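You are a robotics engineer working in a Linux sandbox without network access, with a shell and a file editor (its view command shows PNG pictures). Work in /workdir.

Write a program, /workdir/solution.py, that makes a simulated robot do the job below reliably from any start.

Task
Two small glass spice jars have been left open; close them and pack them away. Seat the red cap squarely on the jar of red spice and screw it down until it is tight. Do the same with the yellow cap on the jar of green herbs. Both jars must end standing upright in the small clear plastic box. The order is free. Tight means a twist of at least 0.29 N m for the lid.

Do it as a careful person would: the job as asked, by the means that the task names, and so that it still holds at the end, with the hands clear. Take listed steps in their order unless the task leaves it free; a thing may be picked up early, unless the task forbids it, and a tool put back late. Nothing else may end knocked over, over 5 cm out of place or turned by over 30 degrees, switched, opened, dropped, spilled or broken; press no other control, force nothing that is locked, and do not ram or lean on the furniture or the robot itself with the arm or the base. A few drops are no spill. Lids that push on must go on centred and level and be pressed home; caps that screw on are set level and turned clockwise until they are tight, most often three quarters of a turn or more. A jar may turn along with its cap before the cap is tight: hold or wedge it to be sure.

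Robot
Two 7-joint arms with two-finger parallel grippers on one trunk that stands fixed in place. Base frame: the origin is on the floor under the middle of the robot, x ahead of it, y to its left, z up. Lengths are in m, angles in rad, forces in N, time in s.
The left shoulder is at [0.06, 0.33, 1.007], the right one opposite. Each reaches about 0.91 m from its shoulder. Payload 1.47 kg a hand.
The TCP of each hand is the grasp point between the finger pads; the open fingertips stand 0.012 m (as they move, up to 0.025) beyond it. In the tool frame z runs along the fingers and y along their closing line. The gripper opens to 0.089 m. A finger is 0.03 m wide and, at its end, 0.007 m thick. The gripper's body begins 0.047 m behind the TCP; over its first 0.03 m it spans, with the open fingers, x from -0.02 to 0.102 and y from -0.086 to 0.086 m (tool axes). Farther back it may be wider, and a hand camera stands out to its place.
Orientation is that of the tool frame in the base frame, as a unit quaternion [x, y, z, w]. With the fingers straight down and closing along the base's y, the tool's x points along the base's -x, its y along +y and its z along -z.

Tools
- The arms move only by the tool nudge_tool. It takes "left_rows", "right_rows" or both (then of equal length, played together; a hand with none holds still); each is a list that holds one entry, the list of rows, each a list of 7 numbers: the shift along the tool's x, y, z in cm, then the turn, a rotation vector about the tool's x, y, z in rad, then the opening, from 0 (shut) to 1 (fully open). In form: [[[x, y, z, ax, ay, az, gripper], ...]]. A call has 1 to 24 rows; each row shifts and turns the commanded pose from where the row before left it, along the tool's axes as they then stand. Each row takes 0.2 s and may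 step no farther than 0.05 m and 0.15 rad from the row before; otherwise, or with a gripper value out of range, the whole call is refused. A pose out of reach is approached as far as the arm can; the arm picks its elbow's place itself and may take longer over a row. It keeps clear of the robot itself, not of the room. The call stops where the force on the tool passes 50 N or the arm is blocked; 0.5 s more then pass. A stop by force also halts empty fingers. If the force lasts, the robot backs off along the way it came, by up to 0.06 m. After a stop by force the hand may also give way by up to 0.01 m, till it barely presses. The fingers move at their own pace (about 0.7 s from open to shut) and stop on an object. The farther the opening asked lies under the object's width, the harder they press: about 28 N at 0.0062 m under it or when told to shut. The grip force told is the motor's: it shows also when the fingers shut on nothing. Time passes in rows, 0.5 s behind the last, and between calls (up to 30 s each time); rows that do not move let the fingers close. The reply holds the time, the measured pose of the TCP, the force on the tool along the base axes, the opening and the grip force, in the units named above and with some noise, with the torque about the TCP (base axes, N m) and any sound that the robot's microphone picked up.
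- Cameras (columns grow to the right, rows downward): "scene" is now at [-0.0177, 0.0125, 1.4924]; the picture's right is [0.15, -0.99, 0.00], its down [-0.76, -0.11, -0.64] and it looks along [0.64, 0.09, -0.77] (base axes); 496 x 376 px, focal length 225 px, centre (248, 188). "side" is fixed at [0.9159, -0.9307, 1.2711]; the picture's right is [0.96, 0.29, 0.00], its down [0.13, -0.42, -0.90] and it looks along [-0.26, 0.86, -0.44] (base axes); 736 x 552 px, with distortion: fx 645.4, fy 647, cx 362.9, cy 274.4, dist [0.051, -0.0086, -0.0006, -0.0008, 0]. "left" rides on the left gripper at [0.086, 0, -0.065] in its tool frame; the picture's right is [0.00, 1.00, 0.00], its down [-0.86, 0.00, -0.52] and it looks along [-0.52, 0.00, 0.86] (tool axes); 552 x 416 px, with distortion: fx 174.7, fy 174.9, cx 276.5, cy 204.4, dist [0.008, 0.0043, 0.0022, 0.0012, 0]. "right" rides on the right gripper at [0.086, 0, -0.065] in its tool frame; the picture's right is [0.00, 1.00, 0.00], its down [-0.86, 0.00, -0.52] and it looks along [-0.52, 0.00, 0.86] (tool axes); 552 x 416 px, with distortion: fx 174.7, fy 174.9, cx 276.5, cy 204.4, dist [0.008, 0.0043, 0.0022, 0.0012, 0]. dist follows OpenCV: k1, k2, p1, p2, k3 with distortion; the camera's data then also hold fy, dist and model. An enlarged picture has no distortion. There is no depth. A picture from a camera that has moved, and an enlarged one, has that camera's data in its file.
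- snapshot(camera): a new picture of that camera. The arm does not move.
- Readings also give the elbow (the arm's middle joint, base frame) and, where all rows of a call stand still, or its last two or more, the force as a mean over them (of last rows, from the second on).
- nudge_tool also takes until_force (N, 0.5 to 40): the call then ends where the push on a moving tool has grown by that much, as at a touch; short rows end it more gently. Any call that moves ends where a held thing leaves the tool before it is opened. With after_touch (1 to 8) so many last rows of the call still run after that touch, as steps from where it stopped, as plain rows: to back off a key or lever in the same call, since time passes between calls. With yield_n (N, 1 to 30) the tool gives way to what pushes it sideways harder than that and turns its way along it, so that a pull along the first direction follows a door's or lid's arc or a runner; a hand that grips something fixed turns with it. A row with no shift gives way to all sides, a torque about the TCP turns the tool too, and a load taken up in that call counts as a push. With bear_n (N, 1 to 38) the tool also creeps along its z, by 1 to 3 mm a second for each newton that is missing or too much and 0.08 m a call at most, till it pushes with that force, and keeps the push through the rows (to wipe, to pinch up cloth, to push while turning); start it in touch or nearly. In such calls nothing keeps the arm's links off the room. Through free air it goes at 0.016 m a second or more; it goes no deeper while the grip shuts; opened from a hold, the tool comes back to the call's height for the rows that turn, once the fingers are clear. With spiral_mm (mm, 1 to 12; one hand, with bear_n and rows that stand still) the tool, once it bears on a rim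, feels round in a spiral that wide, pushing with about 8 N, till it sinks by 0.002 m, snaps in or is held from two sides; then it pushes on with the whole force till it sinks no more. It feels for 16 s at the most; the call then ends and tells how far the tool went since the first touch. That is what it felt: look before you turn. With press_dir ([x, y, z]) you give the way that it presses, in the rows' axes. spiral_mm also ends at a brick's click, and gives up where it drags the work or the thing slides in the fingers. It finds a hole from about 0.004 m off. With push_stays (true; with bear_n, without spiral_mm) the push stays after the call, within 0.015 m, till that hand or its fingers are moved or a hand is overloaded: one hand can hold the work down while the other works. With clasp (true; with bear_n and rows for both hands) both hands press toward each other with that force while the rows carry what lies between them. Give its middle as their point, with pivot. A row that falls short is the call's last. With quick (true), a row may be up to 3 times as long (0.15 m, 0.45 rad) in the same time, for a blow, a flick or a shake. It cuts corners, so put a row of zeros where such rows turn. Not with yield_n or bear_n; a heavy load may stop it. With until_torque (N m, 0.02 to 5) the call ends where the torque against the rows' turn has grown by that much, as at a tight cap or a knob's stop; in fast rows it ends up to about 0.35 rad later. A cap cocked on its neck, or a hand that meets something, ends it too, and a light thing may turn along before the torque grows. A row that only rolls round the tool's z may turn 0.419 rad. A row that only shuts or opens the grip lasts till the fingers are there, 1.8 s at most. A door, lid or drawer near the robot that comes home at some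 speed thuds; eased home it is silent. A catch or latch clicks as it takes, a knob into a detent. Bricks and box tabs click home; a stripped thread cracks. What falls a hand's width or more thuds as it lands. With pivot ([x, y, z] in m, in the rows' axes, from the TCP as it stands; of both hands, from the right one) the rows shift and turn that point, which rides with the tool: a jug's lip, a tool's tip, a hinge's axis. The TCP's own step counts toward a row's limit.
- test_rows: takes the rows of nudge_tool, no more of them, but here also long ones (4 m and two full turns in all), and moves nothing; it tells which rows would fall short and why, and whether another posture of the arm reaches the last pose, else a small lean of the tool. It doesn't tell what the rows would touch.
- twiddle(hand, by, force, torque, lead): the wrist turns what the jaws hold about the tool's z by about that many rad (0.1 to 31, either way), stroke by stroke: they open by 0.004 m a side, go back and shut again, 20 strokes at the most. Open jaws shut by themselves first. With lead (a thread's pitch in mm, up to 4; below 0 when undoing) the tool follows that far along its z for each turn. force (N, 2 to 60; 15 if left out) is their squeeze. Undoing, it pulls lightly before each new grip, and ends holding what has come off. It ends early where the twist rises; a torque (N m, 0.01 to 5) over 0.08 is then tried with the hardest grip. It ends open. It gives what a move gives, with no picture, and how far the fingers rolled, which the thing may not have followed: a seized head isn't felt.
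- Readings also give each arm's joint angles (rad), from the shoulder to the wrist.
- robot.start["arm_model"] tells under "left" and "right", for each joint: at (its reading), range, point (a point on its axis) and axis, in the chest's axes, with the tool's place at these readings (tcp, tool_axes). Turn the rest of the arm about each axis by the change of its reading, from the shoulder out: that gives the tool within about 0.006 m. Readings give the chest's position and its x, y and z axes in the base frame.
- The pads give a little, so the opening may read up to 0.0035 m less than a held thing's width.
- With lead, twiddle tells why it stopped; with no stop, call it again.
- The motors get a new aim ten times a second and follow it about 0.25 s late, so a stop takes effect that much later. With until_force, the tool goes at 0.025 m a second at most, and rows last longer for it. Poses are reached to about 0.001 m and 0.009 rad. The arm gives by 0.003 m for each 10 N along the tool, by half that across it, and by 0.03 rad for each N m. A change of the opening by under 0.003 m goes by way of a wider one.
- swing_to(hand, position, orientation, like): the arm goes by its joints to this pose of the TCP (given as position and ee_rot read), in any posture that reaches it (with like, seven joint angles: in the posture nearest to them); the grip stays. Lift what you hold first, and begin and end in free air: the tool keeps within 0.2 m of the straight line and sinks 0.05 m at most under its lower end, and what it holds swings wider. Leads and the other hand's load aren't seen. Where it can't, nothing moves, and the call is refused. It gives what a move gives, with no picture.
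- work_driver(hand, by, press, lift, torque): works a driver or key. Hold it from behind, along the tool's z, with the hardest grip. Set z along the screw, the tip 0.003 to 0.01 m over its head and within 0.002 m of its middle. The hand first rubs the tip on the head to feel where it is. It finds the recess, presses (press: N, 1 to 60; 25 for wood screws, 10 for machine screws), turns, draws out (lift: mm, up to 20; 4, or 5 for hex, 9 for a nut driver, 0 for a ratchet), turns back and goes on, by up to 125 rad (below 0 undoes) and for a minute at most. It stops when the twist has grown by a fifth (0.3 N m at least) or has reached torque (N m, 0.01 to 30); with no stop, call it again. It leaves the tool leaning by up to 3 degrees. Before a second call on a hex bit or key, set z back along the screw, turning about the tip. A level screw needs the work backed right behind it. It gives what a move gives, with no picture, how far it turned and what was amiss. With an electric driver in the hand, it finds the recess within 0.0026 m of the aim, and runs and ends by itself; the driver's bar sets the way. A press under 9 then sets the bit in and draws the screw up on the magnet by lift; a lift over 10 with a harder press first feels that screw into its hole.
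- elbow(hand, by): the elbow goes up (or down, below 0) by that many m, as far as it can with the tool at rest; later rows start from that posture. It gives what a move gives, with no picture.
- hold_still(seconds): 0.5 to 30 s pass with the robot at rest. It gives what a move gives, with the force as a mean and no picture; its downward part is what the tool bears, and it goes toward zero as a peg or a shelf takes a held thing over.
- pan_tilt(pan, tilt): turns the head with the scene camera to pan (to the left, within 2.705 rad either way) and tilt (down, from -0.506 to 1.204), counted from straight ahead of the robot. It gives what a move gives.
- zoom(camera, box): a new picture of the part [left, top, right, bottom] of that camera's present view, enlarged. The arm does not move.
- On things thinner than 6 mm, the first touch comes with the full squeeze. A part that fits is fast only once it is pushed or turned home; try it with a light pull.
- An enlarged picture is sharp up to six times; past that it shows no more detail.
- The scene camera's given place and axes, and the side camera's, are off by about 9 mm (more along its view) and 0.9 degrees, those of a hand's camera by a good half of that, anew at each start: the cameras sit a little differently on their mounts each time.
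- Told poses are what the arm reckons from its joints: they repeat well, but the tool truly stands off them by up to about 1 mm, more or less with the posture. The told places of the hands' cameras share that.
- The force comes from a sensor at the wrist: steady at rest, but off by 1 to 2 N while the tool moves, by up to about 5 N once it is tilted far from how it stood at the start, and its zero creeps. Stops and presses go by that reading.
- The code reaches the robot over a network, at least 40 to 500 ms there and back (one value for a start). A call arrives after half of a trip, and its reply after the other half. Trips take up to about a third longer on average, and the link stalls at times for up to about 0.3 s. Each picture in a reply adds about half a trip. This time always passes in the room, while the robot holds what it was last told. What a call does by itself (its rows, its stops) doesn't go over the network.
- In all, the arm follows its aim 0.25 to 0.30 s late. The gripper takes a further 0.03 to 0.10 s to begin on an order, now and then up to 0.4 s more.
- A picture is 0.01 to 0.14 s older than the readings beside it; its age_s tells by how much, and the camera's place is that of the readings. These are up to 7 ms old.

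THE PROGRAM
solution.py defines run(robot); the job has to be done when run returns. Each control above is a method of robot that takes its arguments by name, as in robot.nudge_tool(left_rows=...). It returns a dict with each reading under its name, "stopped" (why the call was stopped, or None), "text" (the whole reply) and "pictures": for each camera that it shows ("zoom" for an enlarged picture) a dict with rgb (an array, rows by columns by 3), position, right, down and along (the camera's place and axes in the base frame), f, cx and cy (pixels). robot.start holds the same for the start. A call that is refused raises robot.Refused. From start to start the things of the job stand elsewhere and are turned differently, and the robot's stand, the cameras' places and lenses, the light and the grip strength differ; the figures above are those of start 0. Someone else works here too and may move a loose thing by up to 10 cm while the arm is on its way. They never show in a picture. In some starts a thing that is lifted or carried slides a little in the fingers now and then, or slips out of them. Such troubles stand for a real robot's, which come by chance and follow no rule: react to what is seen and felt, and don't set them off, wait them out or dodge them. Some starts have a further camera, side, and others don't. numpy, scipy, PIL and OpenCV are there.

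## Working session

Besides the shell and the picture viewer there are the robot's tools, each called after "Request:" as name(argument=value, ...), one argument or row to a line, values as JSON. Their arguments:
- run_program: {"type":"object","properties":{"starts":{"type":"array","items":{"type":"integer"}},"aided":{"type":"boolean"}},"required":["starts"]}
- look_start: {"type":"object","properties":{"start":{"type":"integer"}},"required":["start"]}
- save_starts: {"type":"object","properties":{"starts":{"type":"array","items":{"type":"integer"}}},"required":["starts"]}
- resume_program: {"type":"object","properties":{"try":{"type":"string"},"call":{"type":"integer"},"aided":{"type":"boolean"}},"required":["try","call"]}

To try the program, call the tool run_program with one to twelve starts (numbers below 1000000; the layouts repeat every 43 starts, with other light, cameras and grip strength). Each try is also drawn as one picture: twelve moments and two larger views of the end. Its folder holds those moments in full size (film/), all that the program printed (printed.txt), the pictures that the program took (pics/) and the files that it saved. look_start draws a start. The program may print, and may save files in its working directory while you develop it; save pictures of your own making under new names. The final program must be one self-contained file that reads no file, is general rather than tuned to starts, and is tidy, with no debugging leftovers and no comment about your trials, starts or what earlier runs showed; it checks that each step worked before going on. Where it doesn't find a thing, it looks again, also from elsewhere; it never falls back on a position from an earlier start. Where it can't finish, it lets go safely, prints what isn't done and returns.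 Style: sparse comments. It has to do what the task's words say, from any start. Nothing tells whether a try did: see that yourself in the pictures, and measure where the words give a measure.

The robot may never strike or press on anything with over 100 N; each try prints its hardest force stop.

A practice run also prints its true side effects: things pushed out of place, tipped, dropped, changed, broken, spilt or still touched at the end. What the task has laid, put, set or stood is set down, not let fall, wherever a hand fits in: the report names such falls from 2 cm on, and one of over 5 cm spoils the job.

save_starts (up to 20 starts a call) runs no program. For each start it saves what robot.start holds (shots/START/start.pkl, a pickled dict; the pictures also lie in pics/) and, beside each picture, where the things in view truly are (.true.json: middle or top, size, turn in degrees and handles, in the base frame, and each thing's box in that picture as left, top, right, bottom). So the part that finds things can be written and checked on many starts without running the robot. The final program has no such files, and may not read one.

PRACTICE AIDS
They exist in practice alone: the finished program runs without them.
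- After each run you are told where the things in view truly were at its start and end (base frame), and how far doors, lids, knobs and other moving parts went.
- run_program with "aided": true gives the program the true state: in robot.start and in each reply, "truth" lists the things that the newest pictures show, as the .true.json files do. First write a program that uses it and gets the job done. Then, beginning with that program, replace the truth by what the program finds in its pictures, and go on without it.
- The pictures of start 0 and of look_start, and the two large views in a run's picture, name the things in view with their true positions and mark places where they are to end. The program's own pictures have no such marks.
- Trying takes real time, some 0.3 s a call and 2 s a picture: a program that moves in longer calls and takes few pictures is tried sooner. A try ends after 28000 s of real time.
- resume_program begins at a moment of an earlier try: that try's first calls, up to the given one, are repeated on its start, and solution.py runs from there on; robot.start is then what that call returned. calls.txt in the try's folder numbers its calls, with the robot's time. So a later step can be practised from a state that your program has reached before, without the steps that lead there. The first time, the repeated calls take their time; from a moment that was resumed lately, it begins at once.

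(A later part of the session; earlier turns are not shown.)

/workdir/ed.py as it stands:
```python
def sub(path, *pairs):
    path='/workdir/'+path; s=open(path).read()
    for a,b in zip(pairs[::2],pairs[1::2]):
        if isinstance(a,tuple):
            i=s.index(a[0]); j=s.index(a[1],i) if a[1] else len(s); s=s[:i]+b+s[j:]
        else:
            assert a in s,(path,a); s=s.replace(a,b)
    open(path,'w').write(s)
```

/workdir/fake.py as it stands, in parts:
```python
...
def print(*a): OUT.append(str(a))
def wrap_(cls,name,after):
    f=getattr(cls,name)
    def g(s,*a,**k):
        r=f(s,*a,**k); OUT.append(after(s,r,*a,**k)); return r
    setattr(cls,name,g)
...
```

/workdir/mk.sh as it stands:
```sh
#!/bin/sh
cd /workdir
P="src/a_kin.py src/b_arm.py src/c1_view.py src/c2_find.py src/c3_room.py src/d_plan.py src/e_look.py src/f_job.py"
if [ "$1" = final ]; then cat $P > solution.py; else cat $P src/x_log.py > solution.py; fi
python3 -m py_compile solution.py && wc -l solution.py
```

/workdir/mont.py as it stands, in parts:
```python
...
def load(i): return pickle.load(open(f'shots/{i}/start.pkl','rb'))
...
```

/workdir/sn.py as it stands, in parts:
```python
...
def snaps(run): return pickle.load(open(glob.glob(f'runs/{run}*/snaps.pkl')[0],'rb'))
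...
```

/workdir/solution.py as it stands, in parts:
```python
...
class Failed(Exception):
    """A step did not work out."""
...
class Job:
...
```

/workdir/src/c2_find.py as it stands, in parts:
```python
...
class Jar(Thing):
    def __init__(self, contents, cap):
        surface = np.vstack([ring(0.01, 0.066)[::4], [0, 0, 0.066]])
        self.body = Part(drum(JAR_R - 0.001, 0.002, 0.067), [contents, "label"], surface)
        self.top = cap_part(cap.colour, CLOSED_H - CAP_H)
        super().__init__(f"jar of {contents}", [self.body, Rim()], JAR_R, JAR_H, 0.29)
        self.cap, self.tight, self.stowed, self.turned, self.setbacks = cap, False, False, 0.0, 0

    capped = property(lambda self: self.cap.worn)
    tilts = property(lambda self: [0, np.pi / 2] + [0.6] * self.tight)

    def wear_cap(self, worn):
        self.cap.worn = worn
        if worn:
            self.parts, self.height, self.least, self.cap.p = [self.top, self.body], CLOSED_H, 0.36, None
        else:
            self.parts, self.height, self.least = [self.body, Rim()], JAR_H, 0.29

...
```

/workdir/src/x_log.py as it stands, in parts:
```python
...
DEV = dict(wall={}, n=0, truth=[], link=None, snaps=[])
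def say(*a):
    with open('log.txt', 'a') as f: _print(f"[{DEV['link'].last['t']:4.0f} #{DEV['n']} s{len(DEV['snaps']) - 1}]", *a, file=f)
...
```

```bash
cd /workdir && cat > e1.py <<'EOF'
from ed import sub
sub('src/c2_find.py','[0, np.pi / 2] + [0.6] * self.tight)','[0, 0.6, np.pi / 2] if self.tight else [0, np.pi / 2])')
EOF
python3 e1.py && ./mk.sh final && grep -nE "\] \* |trail \* " solution.py | grep -vE "\] \* [0-9]" | cut -c1-170; sed -n 28,60p runs/029_start130/calls.txt | tr '\n' ';'; cat fake.py | head -70
```

```text
1712 solution.py
99:        crook = p[4] + a[4] * ((p[3] - p[4]) @ a[4]) * 0.75
100:        top = p[6] + a[6] * ((p[5] - p[6]) @ a[6])
139:            damping = (1e-5 + 0.05 * size ** 2)[:, None, None] * np.eye(6)
594:    middle = property(lambda self: self.p + self.R[:, 2] * self.height / 2)
602:        R = turn(X[:, 2:3] * UP) @ turn(X[:, 3:] * [0, 1, 0])
604:        return np.column_stack([X[:, :2], level + rest]) - R[:, :, 2] * self.height / 2, R
782:        walls = Part(np.vstack([rim, floor]), ["haze"], (0.7 * rim + 0.3 * floor)[::2] * [0.92, 0.86, 1])
815:        self.voxels = self.grid[::2, ::2, None] + (np.arange(self.CELL / 2, self.TALL, self.CELL)[:, None] * UP)
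1028:            outward += [via] * first
1029:            inward += [via] * last
1228:        thing.p = thing.p - arm.R[:, 1] * ((thing.middle - arm.p) @ arm.R[:, 1])
1246:            arm.load.trail = arm.load.trail * int(not low) + [(p, R)]
1588:        return [self.box, jar] + [jar.cap] * (not jar.capped)
1597:        along = box.R[:, 0] * np.sign(box.R[:, 0] @ (box.p - self.scout.nearest(box.p).shoulder))
1599:        offsets = [(0.036, 0.0), (0.027, -0.05), (0.018, -0.15), (0.011, -0.3)] + [(-0.036, -0.5)] * (jar.setbacks > 2)
28 53.0 s swing_to;29 53.2 s snapshot;30 55.4 s swing_to;31 57.3 s swing_to;32 59.5 s swing_to;33 59.6 s snapshot;34 61.9 s swing_to;35 63.6 s swing_to;36 65.7 s swing_to;37 67.7 s swing_to;38 67.8 s snapshot;39 82.7 s swing_to;40 84.3 s swing_to;41 89.5 s nudge_tool;42 92.2 s swing_to;43 95.8 s swing_to;44 97.3 s swing_to;45 100.5 s swing_to;46 102.7 s swing_to;47 102.9 s snapshot;48 105.5 s swing_to;49 107.7 s swing_to;50 109.8 s swing_to;51 110.0 s snapshot;52 112.5 s swing_to;53 114.6 s swing_to;54 116.6 s swing_to;55 118.7 s swing_to;56 118.9 s snapshot;57 131.6 s swing_to;58 142.3 s nudge_tool;59 144.9 s swing_to;60 146.6 s swing_to;"""Kinematic stand-in for the robot, with rooms drawn from the layouts, to test planning only."""
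from dev import *
exec(boot('a_kin','b_arm','c1_view','c2_find','c3_room','d_plan','e_look','f_job'))
np.set_printoptions(precision=2,suppress=True,linewidth=200)
CACHE=pickle.load(open('cache.pkl','rb')) if not os.path.exists('T.pkl') else None
if CACHE: pickle.dump({k:v[3] for k,v in CACHE.items()},open('T.pkl','wb'))
TT=pickle.load(open('T.pkl','rb'))
class Fake:
    class Refused(Exception): pass
    def __init__(s,n):
        s.start=pickle.load(open(f'shots/{n}/start.pkl','rb')); s.st=dict(s.start); s.C={k:Chain(s.start,k) for k in ('left','right')}; s.moved=0; s.calls=0
    def put(s,h,q):
        p,R=s.C[h].pose(q); s.moved+=np.abs(q-s.st[h+'_joint angles']).max(); s.calls+=1
        s.st.update({h+'_joint angles':q,h+'_position':p[0],h+'_ee_rot':Rotation.from_matrix(R[0]).as_quat(),'stopped':None}); return s.st
    def swing_to(s,hand,position,orientation,like): return s.put(hand,np.array(like))
    def nudge_tool(s,left_rows=None,right_rows=None,**k):
        h='left' if left_rows else 'right'; q=np.array(s.st[h+'_joint angles']); p,R=(a[0] for a in s.C[h].pose(q))
        for r in (left_rows or right_rows)[0]:
            p=p+R@r[:3]/100; R=R@turn(r[3:6]); q=s.C[h].solve(q,p,R)[0][0]
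        s.st[h+'_gripper_width']=max(r[6]*OPEN,0.041)
        return s.put(h,q)
def layout(n):
    if n in TT: T=dict(TT[n])
    else:
        o=truth(n)
        if len(o['lids'])<2: o['lids']=truth(52)['lids']
        T=dict(paprika=o['paprika'][:2],oregano=o['oregano'][:2],box=o['box'],yaw=o['yaw'],red=o['lids'][0][:2],yellow=o['lids'][1][:2])
    return {k:np.array(v,float) for k,v in T.items()}
def build(n,jiggle=None):
    T=layout(n); job=Job(Fake(n)); room=job.room
    u=unit(T['red']-T['yellow']); a=round(bearing(u)/(np.pi/4))*np.pi/4; u=heading(a)[:2]; v=heading(a+np.pi/2)[:2]
    plate=T['yellow']-0.045*u+0.31*v
    U,V=(room.grid[...,:2]-plate)@u,(room.grid[...,:2]-plate)@v
    room.edge=np.minimum.reduce([V+0.40,U+0.173,0.38-V,1.55-U])
    d=np.hypot(U,V); dl=np.hypot(U-0.315,V+0.005)
    H=np.maximum.reduce([(d<0.14)*np.clip(0.05+1.2*(0.14-d),0,0.16),(dl<0.13)*(0.02+0.4*(0.13-dl)),0.16*((U>0.59)&(V>-0.115)|(V>0.15)|(U<-0.19)&(V>-0.4)&(room.grid[...,0]>0.2)&(abs(a)>1.5))])
    room.field=(ndimage.distance_transform_edt(np.arange(30)>=np.round(H[::2,::2,None]*100))-0.5)*0.01
    room.update=lambda:None
    th=dict(zip(('box','red','yellow','paprika','oregano'),room.things))
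    for k,t in th.items(): t.p=np.array([*T[k],0.76])
    job.box.R=turn(np.radians(T['yaw'])*UP)
    if jiggle is not None:
        rng=np.random.default_rng(jiggle*100+n); k=list(th)[rng.integers(5)]; t=th[k]
        for _ in range(100):
            p=t.p+rng.uniform(0.05,0.1)*heading(rng.uniform(0,6.28))
            if min(room.read(room.edge,p[None])[0],room.distance(p[None]+0.015*UP,[t])[0])>0.035 and not job.box.covers(p,0.02): t.p=p; break
        job.jig=k
    return job
Scout.check=lambda *a:None
Scout.view=Scout.close_up=Scout.survey=lambda *a,**k:None
Jar.mouth=lambda s,v:s.p+JAR_H*UP
Hands.feel_slide=lambda *a:None
def _lower(s,depth,force=3): s.move(s.p-(depth-0.012+0.003*(force<3))*UP); return True
Arm.lower=_lower
def _screw(s,c,jar,az): jar.tight=True
Capping.screw=_screw
Load.refit=lambda *a:0.0
class Stop(Exception): pass
def _rec(s): raise Stop('recover')
Job.free_hands=_rec
Job.review=lambda s:None
OUT=[]
print_=print
def print(*a): OUT.append(str(a))
def wrap_(cls,name,after):
    f=getattr(cls,name)
    def g(s,*a,**k):
        r=f(s,*a,**k); OUT.append(after(s,r,*a,**k)); return r
    setattr(cls,name,g)
def _t(s,r,arm,th,*a):
```

View /workdir/runs/029_start130/film.png

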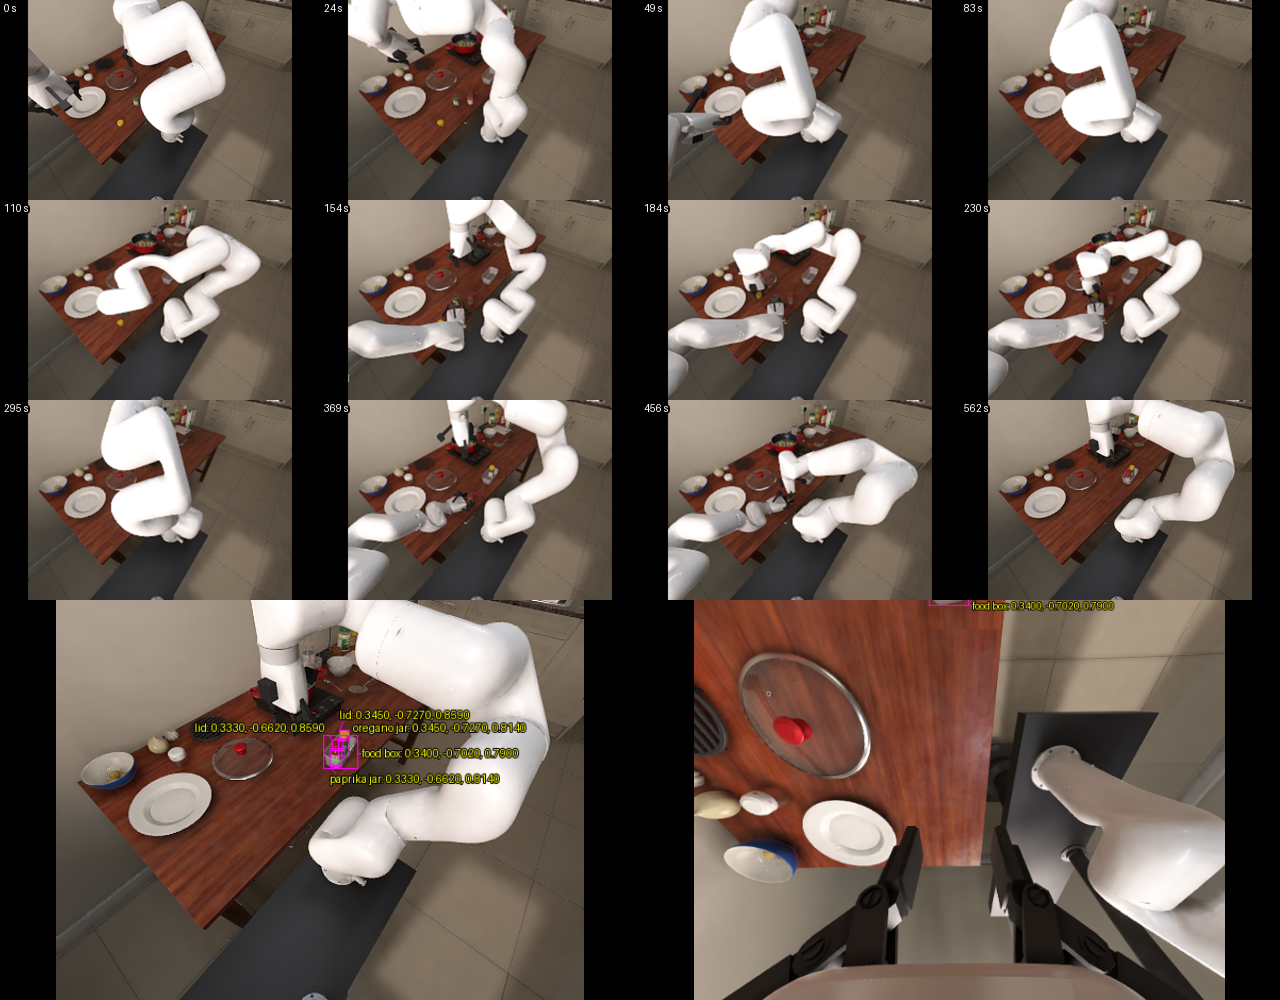

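```bash
cd /workdir && cat > src/x_fail.py <<'EOF'


# ---- development: one forced failure at each stage ----
LIMIT = 1200
MODE = {4253: 'AD', 4322: 'BE', 3824: 'CF', 4239: 'GH', 4589: 'BD', 4483: 'AE', 3642: 'CH', 4413: 'GF'}
def due(key):
    todo = DEV.setdefault('todo', set(MODE[round(DEV['link'].robot.start['left_position'][0] * 1e4)]))
    if key in todo:
        todo.remove(key); say('INJECT', key); return True
def fail(key):
    if due(key): raise Failed('injected ' + key)
wrap_(Capping, 'seat', lambda s, r, c, jar, m: fail('A'), lambda *a: fail('C'))
wrap_(Capping, 'wind', lambda s, r, *a, **k: fail('B') if any(j.turned > 1 and not j.tight for j in DEV['job'].jars) else None)
wrap_(Hands, 'set_down', lambda s, r, arm, floor: fail('E') if floor > s.room.level else None, lambda s, arm, floor: fail('D') if floor > s.room.level else None)
wrap_(Job, 'review', lambda s, r: fail('F'))
def _early(s, c, jar, az):
    if 3 < jar.turned and due('G'): DEV['real'] = jar.turned; jar.turned = 1.9
wrap_(Capping, 'regrip', None, _early)
def _real(s, c, jar, az): jar.turned += DEV.pop('real', 1.9) - 1.9
wrap_(Capping, 'unscrew', lambda *a: 'done', _real)
_slots = Job.slots
Job.slots = lambda self, jar: [] if due('H') else _slots(self, jar)
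EOF
cp solution.py final_b.py; ./mk.sh && cat src/x_fail.py >> solution.py && python3 -m py_compile solution.py
```

```text
1817 solution.py
```

Request:
run_program(
  starts=[0,3,8,10,20,25,33,39],
  aided=true,
)

```text
start 0: the program ran to its end; ended at 892 s after 371 calls; force stops 0; side effects: none; picture: runs/030_start0/film.png
truly, at the start (base frame, m): paprika jar middle [0.527, 0.078, 0.81], turned -32.0 degrees; oregano jar middle [0.521, 0.211, 0.81], turned -173.0 degrees; food box top [0.917, -0.346, 0.764], turned -30.0 degrees; lid middle [0.431, 0.12, 0.769], turned -45.0 degrees; serving plate middle [0.619, 0.371, 0.772], turned -45.0 degrees; lid middle [0.643, -0.106, 0.769], turned -45.0 degrees
truly, at the end (base frame, m): paprika jar middle [0.941, -0.36, 0.814], turned -82.0 degrees; oregano jar middle [0.889, -0.329, 0.814], turned -175.0 degrees; food box top [0.917, -0.346, 0.764], turned -30.0 degrees; serving plate middle [0.619, 0.371, 0.772], turned -45.0 degrees
truly, parts that move: less heat key slides from 0 (shut) to 2 (open) mm: -0 at the start, -0 to -0 on the way, -0 at the end; left table drawer slides from 0 (shut) to 320 (open) mm: 0 at the start, 0 to 0 on the way, 0 at the end; dial turns from 0 (shut) to 355 (open) degrees: 0 at the start, 0 to 0 on the way, 0 at the end; more heat key slides from 0 (shut) to 2 (open) mm: -0 at the start, -0 to -0 on the way, -0 at the end; hob power key slides from 0 (shut) to 2 (open) mm: -0 at the start, -0 to -0 on the way, -0 at the end
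Looking again: injected A.
The red cap is tight at 0.38 N m.
Looking again: injected D.
The yellow cap is tight at 0.38 N m.
Looking again: the jar of herbs has slid in the right hand.

start 3: the program ran to its end; ended at 814 s after 395 calls; force stops 0; side effects: none; picture: runs/030_start3/film.png
truly, at the start (base frame, m): paprika jar middle [0.666, -0.029, 0.81], turned -1.0 degrees; oregano jar middle [0.625, 0.051, 0.81], turned 140.0 degrees; food box top [0.763, -0.207, 0.764], turned 59.0 degrees; lid middle [0.396, 0.156, 0.769], turned -45.0 degrees; lid middle [0.608, -0.07, 0.769], turned -45.0 degrees; serving plate middle [0.583, 0.407, 0.772], turned -45.0 degrees; food box middle [0.763, -0.207, 0.79], turned 59.0 degrees; left table drawer middle [0.6, 0.106, 0.661], slid to 0.0 (shut 0.0, open 0.32)
truly, at the end (base frame, m): paprika jar middle [0.742, -0.242, 0.814], turned -2.0 degrees; oregano jar middle [0.774, -0.183, 0.814], turned 142.0 degrees; food box top [0.763, -0.207, 0.764], turned 59.0 degrees; serving plate middle [0.583, 0.407, 0.772], turned -45.0 degrees
truly, parts that move: left table drawer slides from 0 (shut) to 320 (open) mm: 0 at the start, 0 to 0 on the way, 0 at the end; less heat key slides from 0 (shut) to 2 (open) mm: -0 at the start, -0 to -0 on the way, -0 at the end; more heat key slides from 0 (shut) to 2 (open) mm: -0 at the start, -0 to -0 on the way, -0 at the end; dial turns from 0 (shut) to 355 (open) degrees: 0 at the start, 0 to 0 on the way, 0 at the end; hob power key slides from 0 (shut) to 2 (open) mm: -0 at the start, -0 to -0 on the way, -0 at the end
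Looking again: injected B.
The yellow cap is tight at 0.38 N m.
Looking again: the jar of herbs has slid in the right hand.
Looking again: injected E.
The red cap is tight at 0.38 N m.

start 8: the program ran to its end; ended at 650 s after 300 calls; force stops 0; side effects: none; picture: runs/030_start8/film.png
truly, at the start (base frame, m): paprika jar middle [0.571, -0.09, 0.81], turned -168.0 degrees; oregano jar middle [0.506, -0.034, 0.81], turned -4.0 degrees; food box top [0.796, -0.295, 0.764], turned 126.0 degrees; lid middle [0.431, 0.12, 0.769], turned -45.0 degrees; lid middle [0.644, -0.106, 0.769], turned -45.0 degrees
truly, at the end (base frame, m): paprika jar middle [0.775, -0.268, 0.814], turned 179.0 degrees; oregano jar middle [0.818, -0.324, 0.814], turned -1.0 degrees; food box top [0.796, -0.295, 0.764], turned 126.0 degrees; serving plate middle [0.619, 0.371, 0.772], turned -45.0 degrees
truly, parts that move: less heat key slides from 0 (shut) to 2 (open) mm: -0 at the start, -0 to -0 on the way, -0 at the end; left table drawer slides from 0 (shut) to 320 (open) mm: 0 at the start, 0 to 0 on the way, 0 at the end; dial turns from 0 (shut) to 355 (open) degrees: 0 at the start, 0 to 0 on the way, 0 at the end; more heat key slides from 0 (shut) to 2 (open) mm: -0 at the start, -0 to -0 on the way, -0 at the end; hob power key slides from 0 (shut) to 2 (open) mm: -0 at the start, -0 to -0 on the way, -0 at the end
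Looking again: injected C.
The yellow cap is tight at 0.39 N m.
The red cap is tight at 0.38 N m.
Looking again: injected F.

start 10: the program ran to its end; ended at 974 s after 410 calls; force stops 0; side effects: none; picture: runs/030_start10/film.png
truly, at the start (base frame, m): paprika jar middle [0.612, 0.105, 0.81], turned 61.0 degrees; oregano jar middle [0.508, 0.1, 0.81], turned -98.0 degrees; food box top [0.809, -0.24, 0.764], turned -136.0 degrees; lid middle [0.467, 0.156, 0.769], turned -45.0 degrees; serving plate middle [0.654, 0.407, 0.772], turned -45.0 degrees; lid middle [0.679, -0.071, 0.769], turned -45.0 degrees; left table drawer middle [0.671, 0.105, 0.661], slid to 0.0 (shut 0.0, open 0.32)
truly, at the end (base frame, m): paprika jar middle [0.829, -0.223, 0.814], turned 62.0 degrees; oregano jar middle [0.778, -0.271, 0.814], turned -98.0 degrees; food box top [0.809, -0.24, 0.764], turned -137.0 degrees
truly, parts that move: left table drawer slides from 0 (shut) to 320 (open) mm: 0 at the start, 0 to 0 on the way, 0 at the end; less heat key slides from 0 (shut) to 2 (open) mm: -0 at the start, -0 to -0 on the way, -0 at the end; dial turns from 0 (shut) to 355 (open) degrees: 0 at the start, 0 to 0 on the way, 0 at the end; more heat key slides from 0 (shut) to 2 (open) mm: -0 at the start, -0 to -0 on the way, -0 at the end
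The red cap is tight at 0.38 N m.
Looking again: the jar of spice has slid in the right hand.
The yellow cap is tight at 0.42 N m.

start 20: the program ran to its end; ended at 913 s after 439 calls; force stops 0; side effects: none; picture: runs/030_start20/film.png
truly, at the start (base frame, m): paprika jar middle [0.286, -0.371, 0.81], turned 77.0 degrees; oregano jar middle [0.28, -0.3, 0.81], turned -27.0 degrees; food box top [0.369, -0.779, 0.764], turned 93.0 degrees; lid middle [0.33, -0.48, 0.769], turned -90.0 degrees; lid middle [0.34, -0.17, 0.769], turned -90.0 degrees; serving plate middle [0.65, -0.125, 0.772], turned -90.0 degrees; food box middle [0.369, -0.779, 0.79], turned 93.0 degrees; less heat key middle [0.565, -0.75, 0.822], slid to -0.0 (shut 0.0, open 0.002); glass pan lid middle [0.645, -0.44, 0.796], turned -60.0 degrees; left table drawer middle [0.449, -0.35, 0.661], slid to 0.0 (shut 0.0, open 0.32)
truly, at the end (base frame, m): paprika jar middle [0.371, -0.808, 0.814], turned 77.0 degrees; oregano jar middle [0.366, -0.742, 0.814], turned -30.0 degrees; food box top [0.369, -0.779, 0.764], turned 93.0 degrees; lid middle [0.366, -0.742, 0.859], turned -11.0 degrees; lid middle [0.371, -0.808, 0.858], turned -9.0 degrees; glass pan lid middle [0.645, -0.44, 0.796], turned -60.0 degrees
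truly, parts that move: less heat key slides from 0 (shut) to 2 (open) mm: -0 at the start, -0 to -0 on the way, -0 at the end; left table drawer slides from 0 (shut) to 320 (open) mm: 0 at the start, 0 to 0 on the way, 0 at the end; more heat key slides from 0 (shut) to 2 (open) mm: -0 at the start, -0 to -0 on the way, -0 at the end; hob power key slides from 0 (shut) to 2 (open) mm: -0 at the start, -0 to -0 on the way, -0 at the end; dial turns from 0 (shut) to 355 (open) degrees: 0 at the start, 0 to 0 on the way, 0 at the end
Looking again: injected B.
The red cap is tight at 0.38 N m.
Looking again: injected D.
The yellow cap is tight at 0.39 N m.

start 25: the program ran to its end; ended at 1121 s after 459 calls; force stops 0; side effects: none; picture: runs/030_start25/film.png
truly, at the start (base frame, m): paprika jar middle [0.355, -0.055, 0.81], turned 102.0 degrees; oregano jar middle [0.339, 0.169, 0.81], turned -113.0 degrees; food box top [0.296, -0.359, 0.764], turned 70.0 degrees; less heat key middle [0.515, -0.3, 0.822], slid to -0.0 (shut 0.0, open 0.002); more heat key middle [0.514, -0.41, 0.822], slid to -0.0 (shut 0.0, open 0.002); baby potato middle [0.639, -0.343, 0.839], turned -130.0 degrees; baby potato middle [0.644, -0.377, 0.837], turned -100.0 degrees; baby potato middle [0.626, -0.425, 0.841], turned -80.0 degrees; baby potato middle [0.672, -0.356, 0.842], turned -20.0 degrees; baby potato middle [0.675, -0.321, 0.838], turned 20.0 degrees; hob power key middle [0.513, -0.493, 0.822], slid to -0.0 (shut 0.0, open 0.002); baby potato middle [0.657, -0.408, 0.839], turned -90.0 degrees; two-handled pan middle [0.698, -0.397, 0.862], turned -107.0 degrees; baby potato middle [0.651, -0.449, 0.838], turned -130.0 degrees; baby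 potato middle [0.707, -0.318, 0.838], turned 10.0 degrees; baby potato middle [0.712, -0.351, 0.84], turned -55.0 degrees
truly, at the end (base frame, m): paprika jar middle [0.284, -0.392, 0.814], turned 119.0 degrees; oregano jar middle [0.307, -0.325, 0.814], turned -90.0 degrees; food box top [0.296, -0.359, 0.764], turned 70.0 degrees; lid middle [0.284, -0.392, 0.859], turned -41.0 degrees; lid middle [0.307, -0.325, 0.859], turned 29.0 degrees; food box middle [0.296, -0.359, 0.79], turned 70.0 degrees; more heat key middle [0.514, -0.41, 0.822], slid to -0.0 (shut 0.0, open 0.002); hob power key middle [0.513, -0.493, 0.822], slid to -0.0 (shut 0.0, open 0.002); less heat key middle [0.515, -0.3, 0.822], slid to -0.0 (shut 0.0, open 0.002); baby potato middle [0.626, -0.425, 0.841], turned -80.0 degrees; baby potato middle [0.639, -0.343, 0.839], turned -130.0 degrees; baby potato middle [0.644, -0.377, 0.837], turned -100.0 degrees; baby potato middle [0.651, -0.449, 0.838], turned -130.0 degrees; baby potato middle [0.657, -0.408, 0.839], turned -90.0 degrees; baby potato middle [0.672, -0.356, 0.842], turned -20.0 degrees; serving plate middle [0.6, 0.325, 0.772], turned -90.0 degrees
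truly, parts that move: less heat key slides from 0 (shut) to 2 (open) mm: -0 at the start, -0 to -0 on the way, -0 at the end; more heat key slides from 0 (shut) to 2 (open) mm: -0 at the start, -0 to -0 on the way, -0 at the end; hob power key slides from 0 (shut) to 2 (open) mm: -0 at the start, -0 to -0 on the way, -0 at the end; left table drawer slides from 0 (shut) to 320 (open) mm: 0 at the start, 0 to 0 on the way, 0 at the end; dial turns from 0 (shut) to 355 (open) degrees: 0 at the start, 0 to 0 on the way, 0 at the end
Looking again: injected A.
The yellow cap is tight at 0.40 N m.
Looking again: injected E.
The red cap is tight at 0.39 N m.
Looking again: the jar of spice has slid in the left hand.

start 33: the program ran to its end; ended at 828 s after 346 calls; force stops 0; side effects: spice jar tipped; picture: runs/030_start33/film.png
truly, at the start (base frame, m): paprika jar middle [0.733, -0.092, 0.81], turned 68.0 degrees; oregano jar middle [0.513, 0.059, 0.81], turned 26.0 degrees; food box top [0.943, -0.278, 0.764], turned -15.0 degrees; lid middle [0.431, 0.12, 0.769], turned -45.0 degrees; lid middle [0.644, -0.106, 0.769], turned -45.0 degrees
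truly, at the end (base frame, m): paprika jar middle [0.62, 0.035, 0.782], turned 63.0 degrees; oregano jar middle [0.96, -0.28, 0.814], turned -15.0 degrees; food box top [0.943, -0.278, 0.764], turned -15.0 degrees; serving plate middle [0.619, 0.371, 0.772], turned -45.0 degrees
truly, parts that move: less heat key slides from 0 (shut) to 2 (open) mm: -0 at the start, -0 to -0 on the way, -0 at the end; left table drawer slides from 0 (shut) to 320 (open) mm: 0 at the start, 0 to 0 on the way, 0 at the end; dial turns from 0 (shut) to 355 (open) degrees: 0 at the start, 0 to 0 on the way, 0 at the end; more heat key slides from 0 (shut) to 2 (open) mm: -0 at the start, -0 to -0 on the way, -0 at the end; hob power key slides from 0 (shut) to 2 (open) mm: -0 at the start, -0 to -0 on the way, -0 at the end
Looking again: injected C.
Looking again: there is no clear way for the left arm.
The yellow cap is tight at 0.38 N m.
Looking again: the jar of spice is not where it was.
Looking again: there is no way to move the jar of spice.
Looking again: there is no way to move the jar of spice.
Looking again: there is no way to move the jar of spice.
Looking again: there is no way to move the jar of spice.
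Not done: the red cap is not tight on the jar of spice.
Not done: the jar of spice does not stand in the box.

start 39: the program ran to its end; ended at 730 s after 322 calls; force stops 0; side effects: none; picture: runs/030_start39/film.png
truly, at the start (base frame, m): paprika jar middle [0.622, -0.083, 0.81], turned 145.0 degrees; oregano jar middle [0.552, -0.108, 0.81], turned 38.0 degrees; food box top [0.905, -0.363, 0.764], turned 98.0 degrees; lid middle [0.467, 0.085, 0.769], turned -45.0 degrees; serving plate middle [0.654, 0.336, 0.772], turned -45.0 degrees; left table drawer middle [0.671, 0.035, 0.661], slid to 0.0 (shut 0.0, open 0.32); lid middle [0.679, -0.141, 0.769], turned -45.0 degrees
truly, at the end (base frame, m): paprika jar middle [0.9, -0.326, 0.814], turned 115.0 degrees; oregano jar middle [0.909, -0.38, 0.814], turned 24.0 degrees; food box top [0.905, -0.363, 0.764], turned 98.0 degrees
truly, parts that move: left table drawer slides from 0 (shut) to 320 (open) mm: 0 at the start, 0 to 0 on the way, 0 at the end; less heat key slides from 0 (shut) to 2 (open) mm: -0 at the start, -0 to -0 on the way, -0 at the end; dial turns from 0 (shut) to 355 (open) degrees: 0 at the start, 0 to 0 on the way, 0 at the end; more heat key slides from 0 (shut) to 2 (open) mm: -0 at the start, -0 to -0 on the way, -0 at the end; hob power key slides from 0 (shut) to 2 (open) mm: -0 at the start, -0 to -0 on the way, -0 at the end
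The yellow cap is tight at 0.40 N m.
The red cap is tight at 0.38 N m.
Looking again: injected F.
```

```bash
cd /workdir && cp final_b.py solution.py && grep -h "ABORT" -A12 runs/030_*/log.txt | cut -c1-160 | head -40
```

```text
(no output)
```

```bash
cd /workdir && sed -n '7,$p' runs/030_start33/log.txt | grep -v "Not done" | cut -c1-175 | awk '/no way to move/{n++} n<2' | tail -48; for s in 0 3 10 25; do echo == $s; grep -B3 -A2 "has slid" runs/030_start$s/log.txt | cut -c1-150; done
```

```text
[ 147 #65 s14] lower True z 26.1 
[ 158 #71 s14] PRINT Looking again: there is no clear way for the left arm.
[ 201 #85 s17] find yellow cap 0.82 [ 1.6 -0.2 -0.2] tilt 0/0 
[ 201 #85 s17] find jar of herbs 0.64 [ 1.3 -2.3 -0.2] tilt 0/0 
[ 210 #86 s17] POSTURE left [1.77, -1.47, -0.55, 1.89, -0.96, 2.45, -2.28] [1.43, -1.24, -0.7, 1.94, -0.83, 2.16, -2.52]
[ 211 #87 s17] POSTURE left [1.8, -1.49, -0.53, 1.88, -0.98, 2.48, -1.73] [1.27, -1.12, -0.74, 1.97, -0.74, 2.03, -2.12]
[ 228 #94 s18] confirm jar of herbs 0.62 [-0.9 -1.5 -0.2] tilt 0/0 
[ 234 #96 s19] confirm jar of herbs 0.57 [ -4.7 -10.   -0.2] tilt 0/0 
[ 239 #98 s19] take jar of herbs left pitch 10 z 49 ease 1.00 w 0.0429 F 20.8 force [-1.4  0.6 -0.2] 
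[ 239 #99 s20] mouth [-1.2 -3.2 -0.2] tilt 0/0 body [4. 6. 0.] 
[ 248 #103 s21] confirm yellow cap 0.80 [ 0.6 -3.  -0.2] tilt 0/0 
[ 254 #105 s22] confirm yellow cap 0.83 [ 1.4 -3.9 -0.2] tilt 0/0 
[ 260 #107 s22] take yellow cap right pitch 90 z 27 ease 0.88 w 0.0386 F 20.8 force [-0.2 -0.6 -0.3] 
[ 268 #113 s24] refit yellow cap 0.64 d [ 0.   0.8 -6.4] err [-1.5 -2.8 -6.4] tilt 0/0 -> [-0.8 -3.2  0.1] tilt 0/0 
[ 273 #115 s24] lower True z 109.3 
[ 273 #115 s24] seat z 82.8 force [-0.2 -0.7  0. ] err [-1.7 -3.  -0.2] tilt 0/0 
[ 344 #164 s24] PRINT The yellow cap is tight at 0.38 N m.
[ 344 #164 s24] screw turned 4.77 z 88.2 95:-0.01 26:0.02 95:0.01 26:0.05 95:0.00 26:0.04 94:0.00 52:-0.20 47:0.26 44:0.31 42:0.34 40:0.35 39:0.34 37:0.29 35:0.29 32:0.31 30:0
[ 365 #175 s25] confirm box 0.72 [-1.9 -1. ] yaw -0.4 
[ 369 #176 s25] INJECT H
[ 392 #180 s26] confirm jar of herbs 0.51 [ 2.9  1.  -0.2] tilt 0/0 
[ 398 #182 s27] confirm jar of herbs 0.57 [ 0.  -0.2 -0.2] tilt 0/0 
[ 403 #184 s27] take jar of herbs left pitch 66 z 76 move 20cm lift 2 ease 1.00 w 0.0417 F 20.8 force [-0.6  0.5  0.3] 
[ 413 #190 s27] lower True z 75.5 
[ 419 #194 s28] confirm jar of herbs 0.52 [ 2.3  0.8 -0.2] tilt 0/0 
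[ 428 #198 s29] confirm box 0.72 [-1.7 -1.2] yaw -0.7 
[ 467 #203 s30] confirm jar of herbs 0.59 [-2.4 -2.  -0.2] tilt 0/0 
[ 473 #205 s31] confirm jar of herbs 0.70 [-3.2 -2.6 -0.2] tilt 0/0 
[ 478 #207 s31] take jar of herbs right pitch 24 z 98 move 39cm lift 2 ease 0.32 w 0.0386 F 20.5 force [-0.5 -0.7 -1.6] 
[ 483 #210 s31] lower False z 104.1 
[ 485 #212 s32] confirm box 0.52 [-5.1  2.7] yaw -1.6 
[ 502 #219 s33] lower True z 101.3 
[ 508 #223 s34] confirm jar of herbs 0.58 [-3.2 -0.2 -0.2] tilt 0/0 
[ 533 #228 s35] confirm jar of spice 0.47 [ 1.3 -1.  -0.2] tilt 0/0 
[ 538 #230 s36] confirm jar of spice 0.55 [ 3.3 -2.5 -0.2] tilt 0/0 
[ 544 #232 s36] take jar of spice left pitch 66 z 75 move 14cm lift 2 ease 1.00 w 0.0425 F 21.0 force [-0.5  0.3 -0.1] 
[ 555 #239 s36] lower True z 87.2 
[ 561 #243 s37] confirm jar of spice FALSE 0.00 [ 30.  -15.   27.8] tilt 90/0 
[ 561 #243 s37] PRINT Looking again: the jar of spice is not where it was.
[ 589 #258 s40] find red cap 0.79 [-0.9 -1.2 -0.2] tilt 0/0 
[ 589 #258 s40] find jar of spice FALSE 0.26 [ 30.  -15.   27.8] tilt 90/0 
[ 609 #265 s42] find jar of spice FALSE 0.25 [ 30.  -15.   27.8] tilt 90/0 (5s)
[ 626 #272 s44] find jar of spice FALSE 0.26 [ 30.  -15.   27.8] tilt 90/0 (7s)
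[ 644 #279 s46] find jar of spice 0.36 [385.6 399.9  -0.7] tilt 90/90 (9s)
[ 662 #284 s48] look_at left FAILED (array([1. , 0.4, 0.8]), 3.141592653589793, 1.5707963267948966, 0.32) 
[ 662 #284 s48] find jar of spice 0.33 [412.1 372.7  -0.7] tilt 90/90 
[ 668 #286 s48] PRINT Looking again: there is no way to move the jar of spice.
[ 695 #296 s51] find red cap 0.79 [-0.7 -1.8 -0.2] tilt 0/0 
== 0
[ 746 #315 s49] confirm jar of herbs 0.58 [-2.6  1.7 -0.2] tilt 0/0 
[ 753 #317 s49] take jar of herbs right pitch 49 z 100 move 57cm lift 2 ease 0.73 w 0.0388 F 27.9 force [-0.4  0.1  0.1] 
[ 764 #321 s49] lower True z 120.3 
[ 764 #321 s49] PRINT Looking again: the jar of herbs has slid in the right hand.
[ 766 #323 s49] lower True z 120.5 
[ 793 #337 s52] find box 0.66 [-2.4  2.9] yaw -0.6 
== 3
[ 397 #201 s24] confirm jar of herbs 0.53 [-2.5  0.7 -1.2] tilt 0/0 
[ 402 #203 s25] confirm jar of herbs 0.59 [-1.8 -0.3 -1.2] tilt 0/0 
[ 408 #205 s25] take jar of herbs right pitch 49 z 77 move 28cm lift 5 ease 0.62 w 0.0424 F 28.1 force [ 0.4 -0.4  0.2] 
[ 413 #207 s25] PRINT Looking again: the jar of herbs has slid in the right hand.
[ 444 #226 s28] find red cap 0.78 [-0.9 -2.6 -1.2] tilt 0/0 
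[ 444 #226 s28] find jar of spice 0.45 [-1.  -3.2 -1.2] tilt 0/0 
== 10
[ 531 #227 s25] confirm jar of spice 0.50 [ 2.7 -0.3 -0.2] tilt 0/0 
[ 537 #229 s26] confirm jar of spice 0.58 [ 0.8  0.1 -0.2] tilt 0/0 
[ 543 #231 s26] take jar of spice right pitch 66 z 77 move 19cm lift 2 ease 0.58 w 0.0429 F 28.0 force [-0.5  0.   0.5] 
[ 547 #233 s26] PRINT Looking again: the jar of spice has slid in the right hand.
[ 550 #235 s26] lower True z 99.1 
[ 577 #249 s29] find box FALSE 0.46 [-0.6 -0.8] yaw -0.2 
== 25
[ 972 #402 s58] confirm jar of spice 0.54 [-0.6  0.8 -0.4] tilt 0/0 
[ 977 #404 s58] take jar of spice left pitch 49 z 101 move 27cm lift 2 ease 0.35 w 0.0385 F 22.3 force [-0.8  1.1  2. ] 
[ 983 #407 s58] lower True z 116.8 
[ 983 #407 s58] PRINT Looking again: the jar of spice has slid in the left hand.
[ 985 #409 s58] lower True z 116.9 
[1022 #429 s61] find box 0.68 [-2.7  1.4] yaw 0.7 
```

```bash
cd /workdir && sed -n 231,244p runs/030_start33/calls.txt | tr '\n' ';'; cat src/x_base.py | head -40; python3 - <<'EOF'
import pickle
S=pickle.load(open('runs/030_start33/snaps.pkl','rb'))
for k in (36,37):
    st=S[k]['state']['left']; print(k,st[1],st[2],st[3].round(2).tolist(),st[4],st[5],[t for t in S[k]['truth'] if t['name'].startswith('pap')])
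EOF
```

```text
231 542.1 s nudge_tool;232 544.0 s nudge_tool;233 545.9 s nudge_tool;234 547.2 s nudge_tool;235 548.2 s nudge_tool;236 550.5 s nudge_tool;237 552.2 s nudge_tool;238 553.1 s nudge_tool;239 554.9 s nudge_tool;240 556.8 s nudge_tool;241 558.5 s nudge_tool;242 561.3 s nudge_tool;243 561.5 s snapshot;244 563.8 s swing_to;
import pickle
np.set_printoptions(precision=4,suppress=True,linewidth=200)
class H:
    def __init__(s,robot,side,st):
        s.robot,s.side,s.st=robot,side,st; s.C=Chain(robot.start,side); s.g=1.0
    p=property(lambda s:np.array(s.st['r'][s.side+'_position']))
    R=property(lambda s:Rotation.from_quat(s.st['r'][s.side+'_ee_rot']).as_matrix())
    q=property(lambda s:np.array(s.st['r'][s.side+'_joint angles']))
    w=property(lambda s:s.st['r'][s.side+'_gripper_width'])
    def show(s,r,tag=''):
        s.st['r']=r; h=s.side
        extra=[l for l in r['text'].split('\n') if not any(l.startswith(k) for k in ('t:','left_','right_','chest','head','truth')) and 'allow a turn' not in l]
        print(tag,h,r['t'],s.p,'F',r[h+'_force'],'T',r[h+'_ft_torque'],'w',s.w,r[h+'_gripper_force'],'q',s.q,r['stopped'],extra)
        return r
    def rows(s,rr,tag='',**k):
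        return s.show(s.robot.nudge_tool(**{s.side+'_rows':[[[float(x) for x in r] for r in rr]]},**k),tag)
    def mk(s,p1,R1=None,step=0.04):
        p0,R0=s.p,s.R; R1=R0 if R1 is None else R1
        rv=turn_of(R0.T@R1)
        n=max(1,int(np.ceil(max(np.linalg.norm(p1-p0)/step,np.linalg.norm(rv)/0.14))))
        return [[*(100*(R0@turn(rv*k/n)).T@(p1-p0)/n),*(rv/n),s.g] for k in range(n)]
    def move(s,p1,R1=None,step=0.04,tag='',**k):
        pred=s.q
        p0,R0=s.p,s.R;R2=R0 if R1 is None else R1
        for t in np.linspace(0,1,20)[1:]: pred,_=s.C.solve(pred,p0+t*(p1-p0),R0@turn(t*turn_of(R0.T@R2)))
        r=s.rows(s.mk(p1,R1,step),tag,**k); print('    pred err',s.q-pred[0],'pos',(s.p-p1)*1000); return r
    def grip(s,w):
        s.g=w/OPEN; return s.rows([[0,0,0,0,0,0,s.g]],'grip')
    def swing(s,p,R,like):
        return s.show(s.robot.swing_to(hand=s.side,position=[float(x) for x in p],orientation=[float(x) for x in Rotation.from_matrix(R).as_quat()],like=[float(x) for x in like]),'swing')
def tr(r,name,near=None):
    c=[t for t in r['truth'] if t['name'].startswith(name) and 'centre' in t]
    if near is not None: c.sort(key=lambda t:np.linalg.norm(np.array(t['centre'][:2])-near[:2]))
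    return c[0]
def side(robot,p,size=0.1):
    c=robot.start['pictures']['side']; d=p-c['position']; z=d@c['along']
    u,w=c['cx']+c['f']*(d@c['right'])/z, c['cy']+c['f']*(d@c['down'])/z; k=c['f']*size/z
    return robot.zoom(camera='side',box=[max(0,int(u-k*1.33)),max(0,int(w-k)),min(736,int(u+k*1.33)),min(552,int(w+k))])
36 0.0663 [ 0.7111 -0.08    0.8901] [[0.79, -0.5, 0.35], [-0.45, -0.87, -0.21], [0.41, 0.0, -0.91]] [0.00016387 0.00377989 0.00094976 0.00307339 0.00566375 0.00298205] [-0.00393236  0.00336547] [{'name': 'paprika jar', 'centre': [0.733, -0.092, 0.81], 'size': [0.043, 0.043, 0.1], 'yaw': 68.0, 'tilt': 0, 'foot_top_z': [0.76, 0.86]}]
37 0.0523 [0.6167 0.0399 1.0126] [[0.79, -0.5, 0.35], [-0.45, -0.87, -0.21], [0.41, 0.0, -0.91]] [0.00016387 0.00377989 0.00094976 0.00307339 0.00566375 0.00298205] [-0.00393236  0.00336547] [{'name': 'paprika jar', 'centre': [0.62, 0.035, 0.782], 'size': [0.043, 0.043, 0.1], 'yaw': 63.0, 'tilt': 90, 'foot_top_z': [0.755, 0.808]}]
```

```bash
cd /workdir && ./mk.sh final && cmp solution.py final_b.py; wc -l solution.py; python3 unused.py; ls; ls tries 2>/dev/null | tail -20
```

```text
1712 solution.py
1712 solution.py
unused: [('run', 1705)]
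edged 542 {'glare'}
yaws 785 {'tilt'}
longest line 130 over 130: 0
T.pkl
__pycache__
before_wrap.py
cache.pkl
cr.py
dev.py
e1.py
e2.py
e3.py
ed.py
endv.py
fake.py
fake2.py
fake_all.txt
fake_j1.txt
final_a.py
final_b.py
geo.py
good_dev.py
hollow.pkl
lay.py
lay2.py
load.txt
mem.txt
mk.sh
mont.py
mouths.pkl
pics
pm.py
runs
shots
sn.py
solution.py
src
src_v1
src_v2
start0
t1.py
t10.py
t11.py
t12.py
t13.py
t14.py
t15.py
t16.py
t17.py
t18.py
t19.py
t2.py
t20.py
t21.py
t22.py
t23.py
t24.py
t25.py
t26.py
t27.py
t28.py
t29.py
t3.py
t30.py
t31.py
t32.py
t33.py
t4.py
t40.py
t41.py
t42.py
t43.py
t44.py
t5.py
t6.py
t7.py
t8.py
t9.py
tab.py
tq.py
unused.py
v
```

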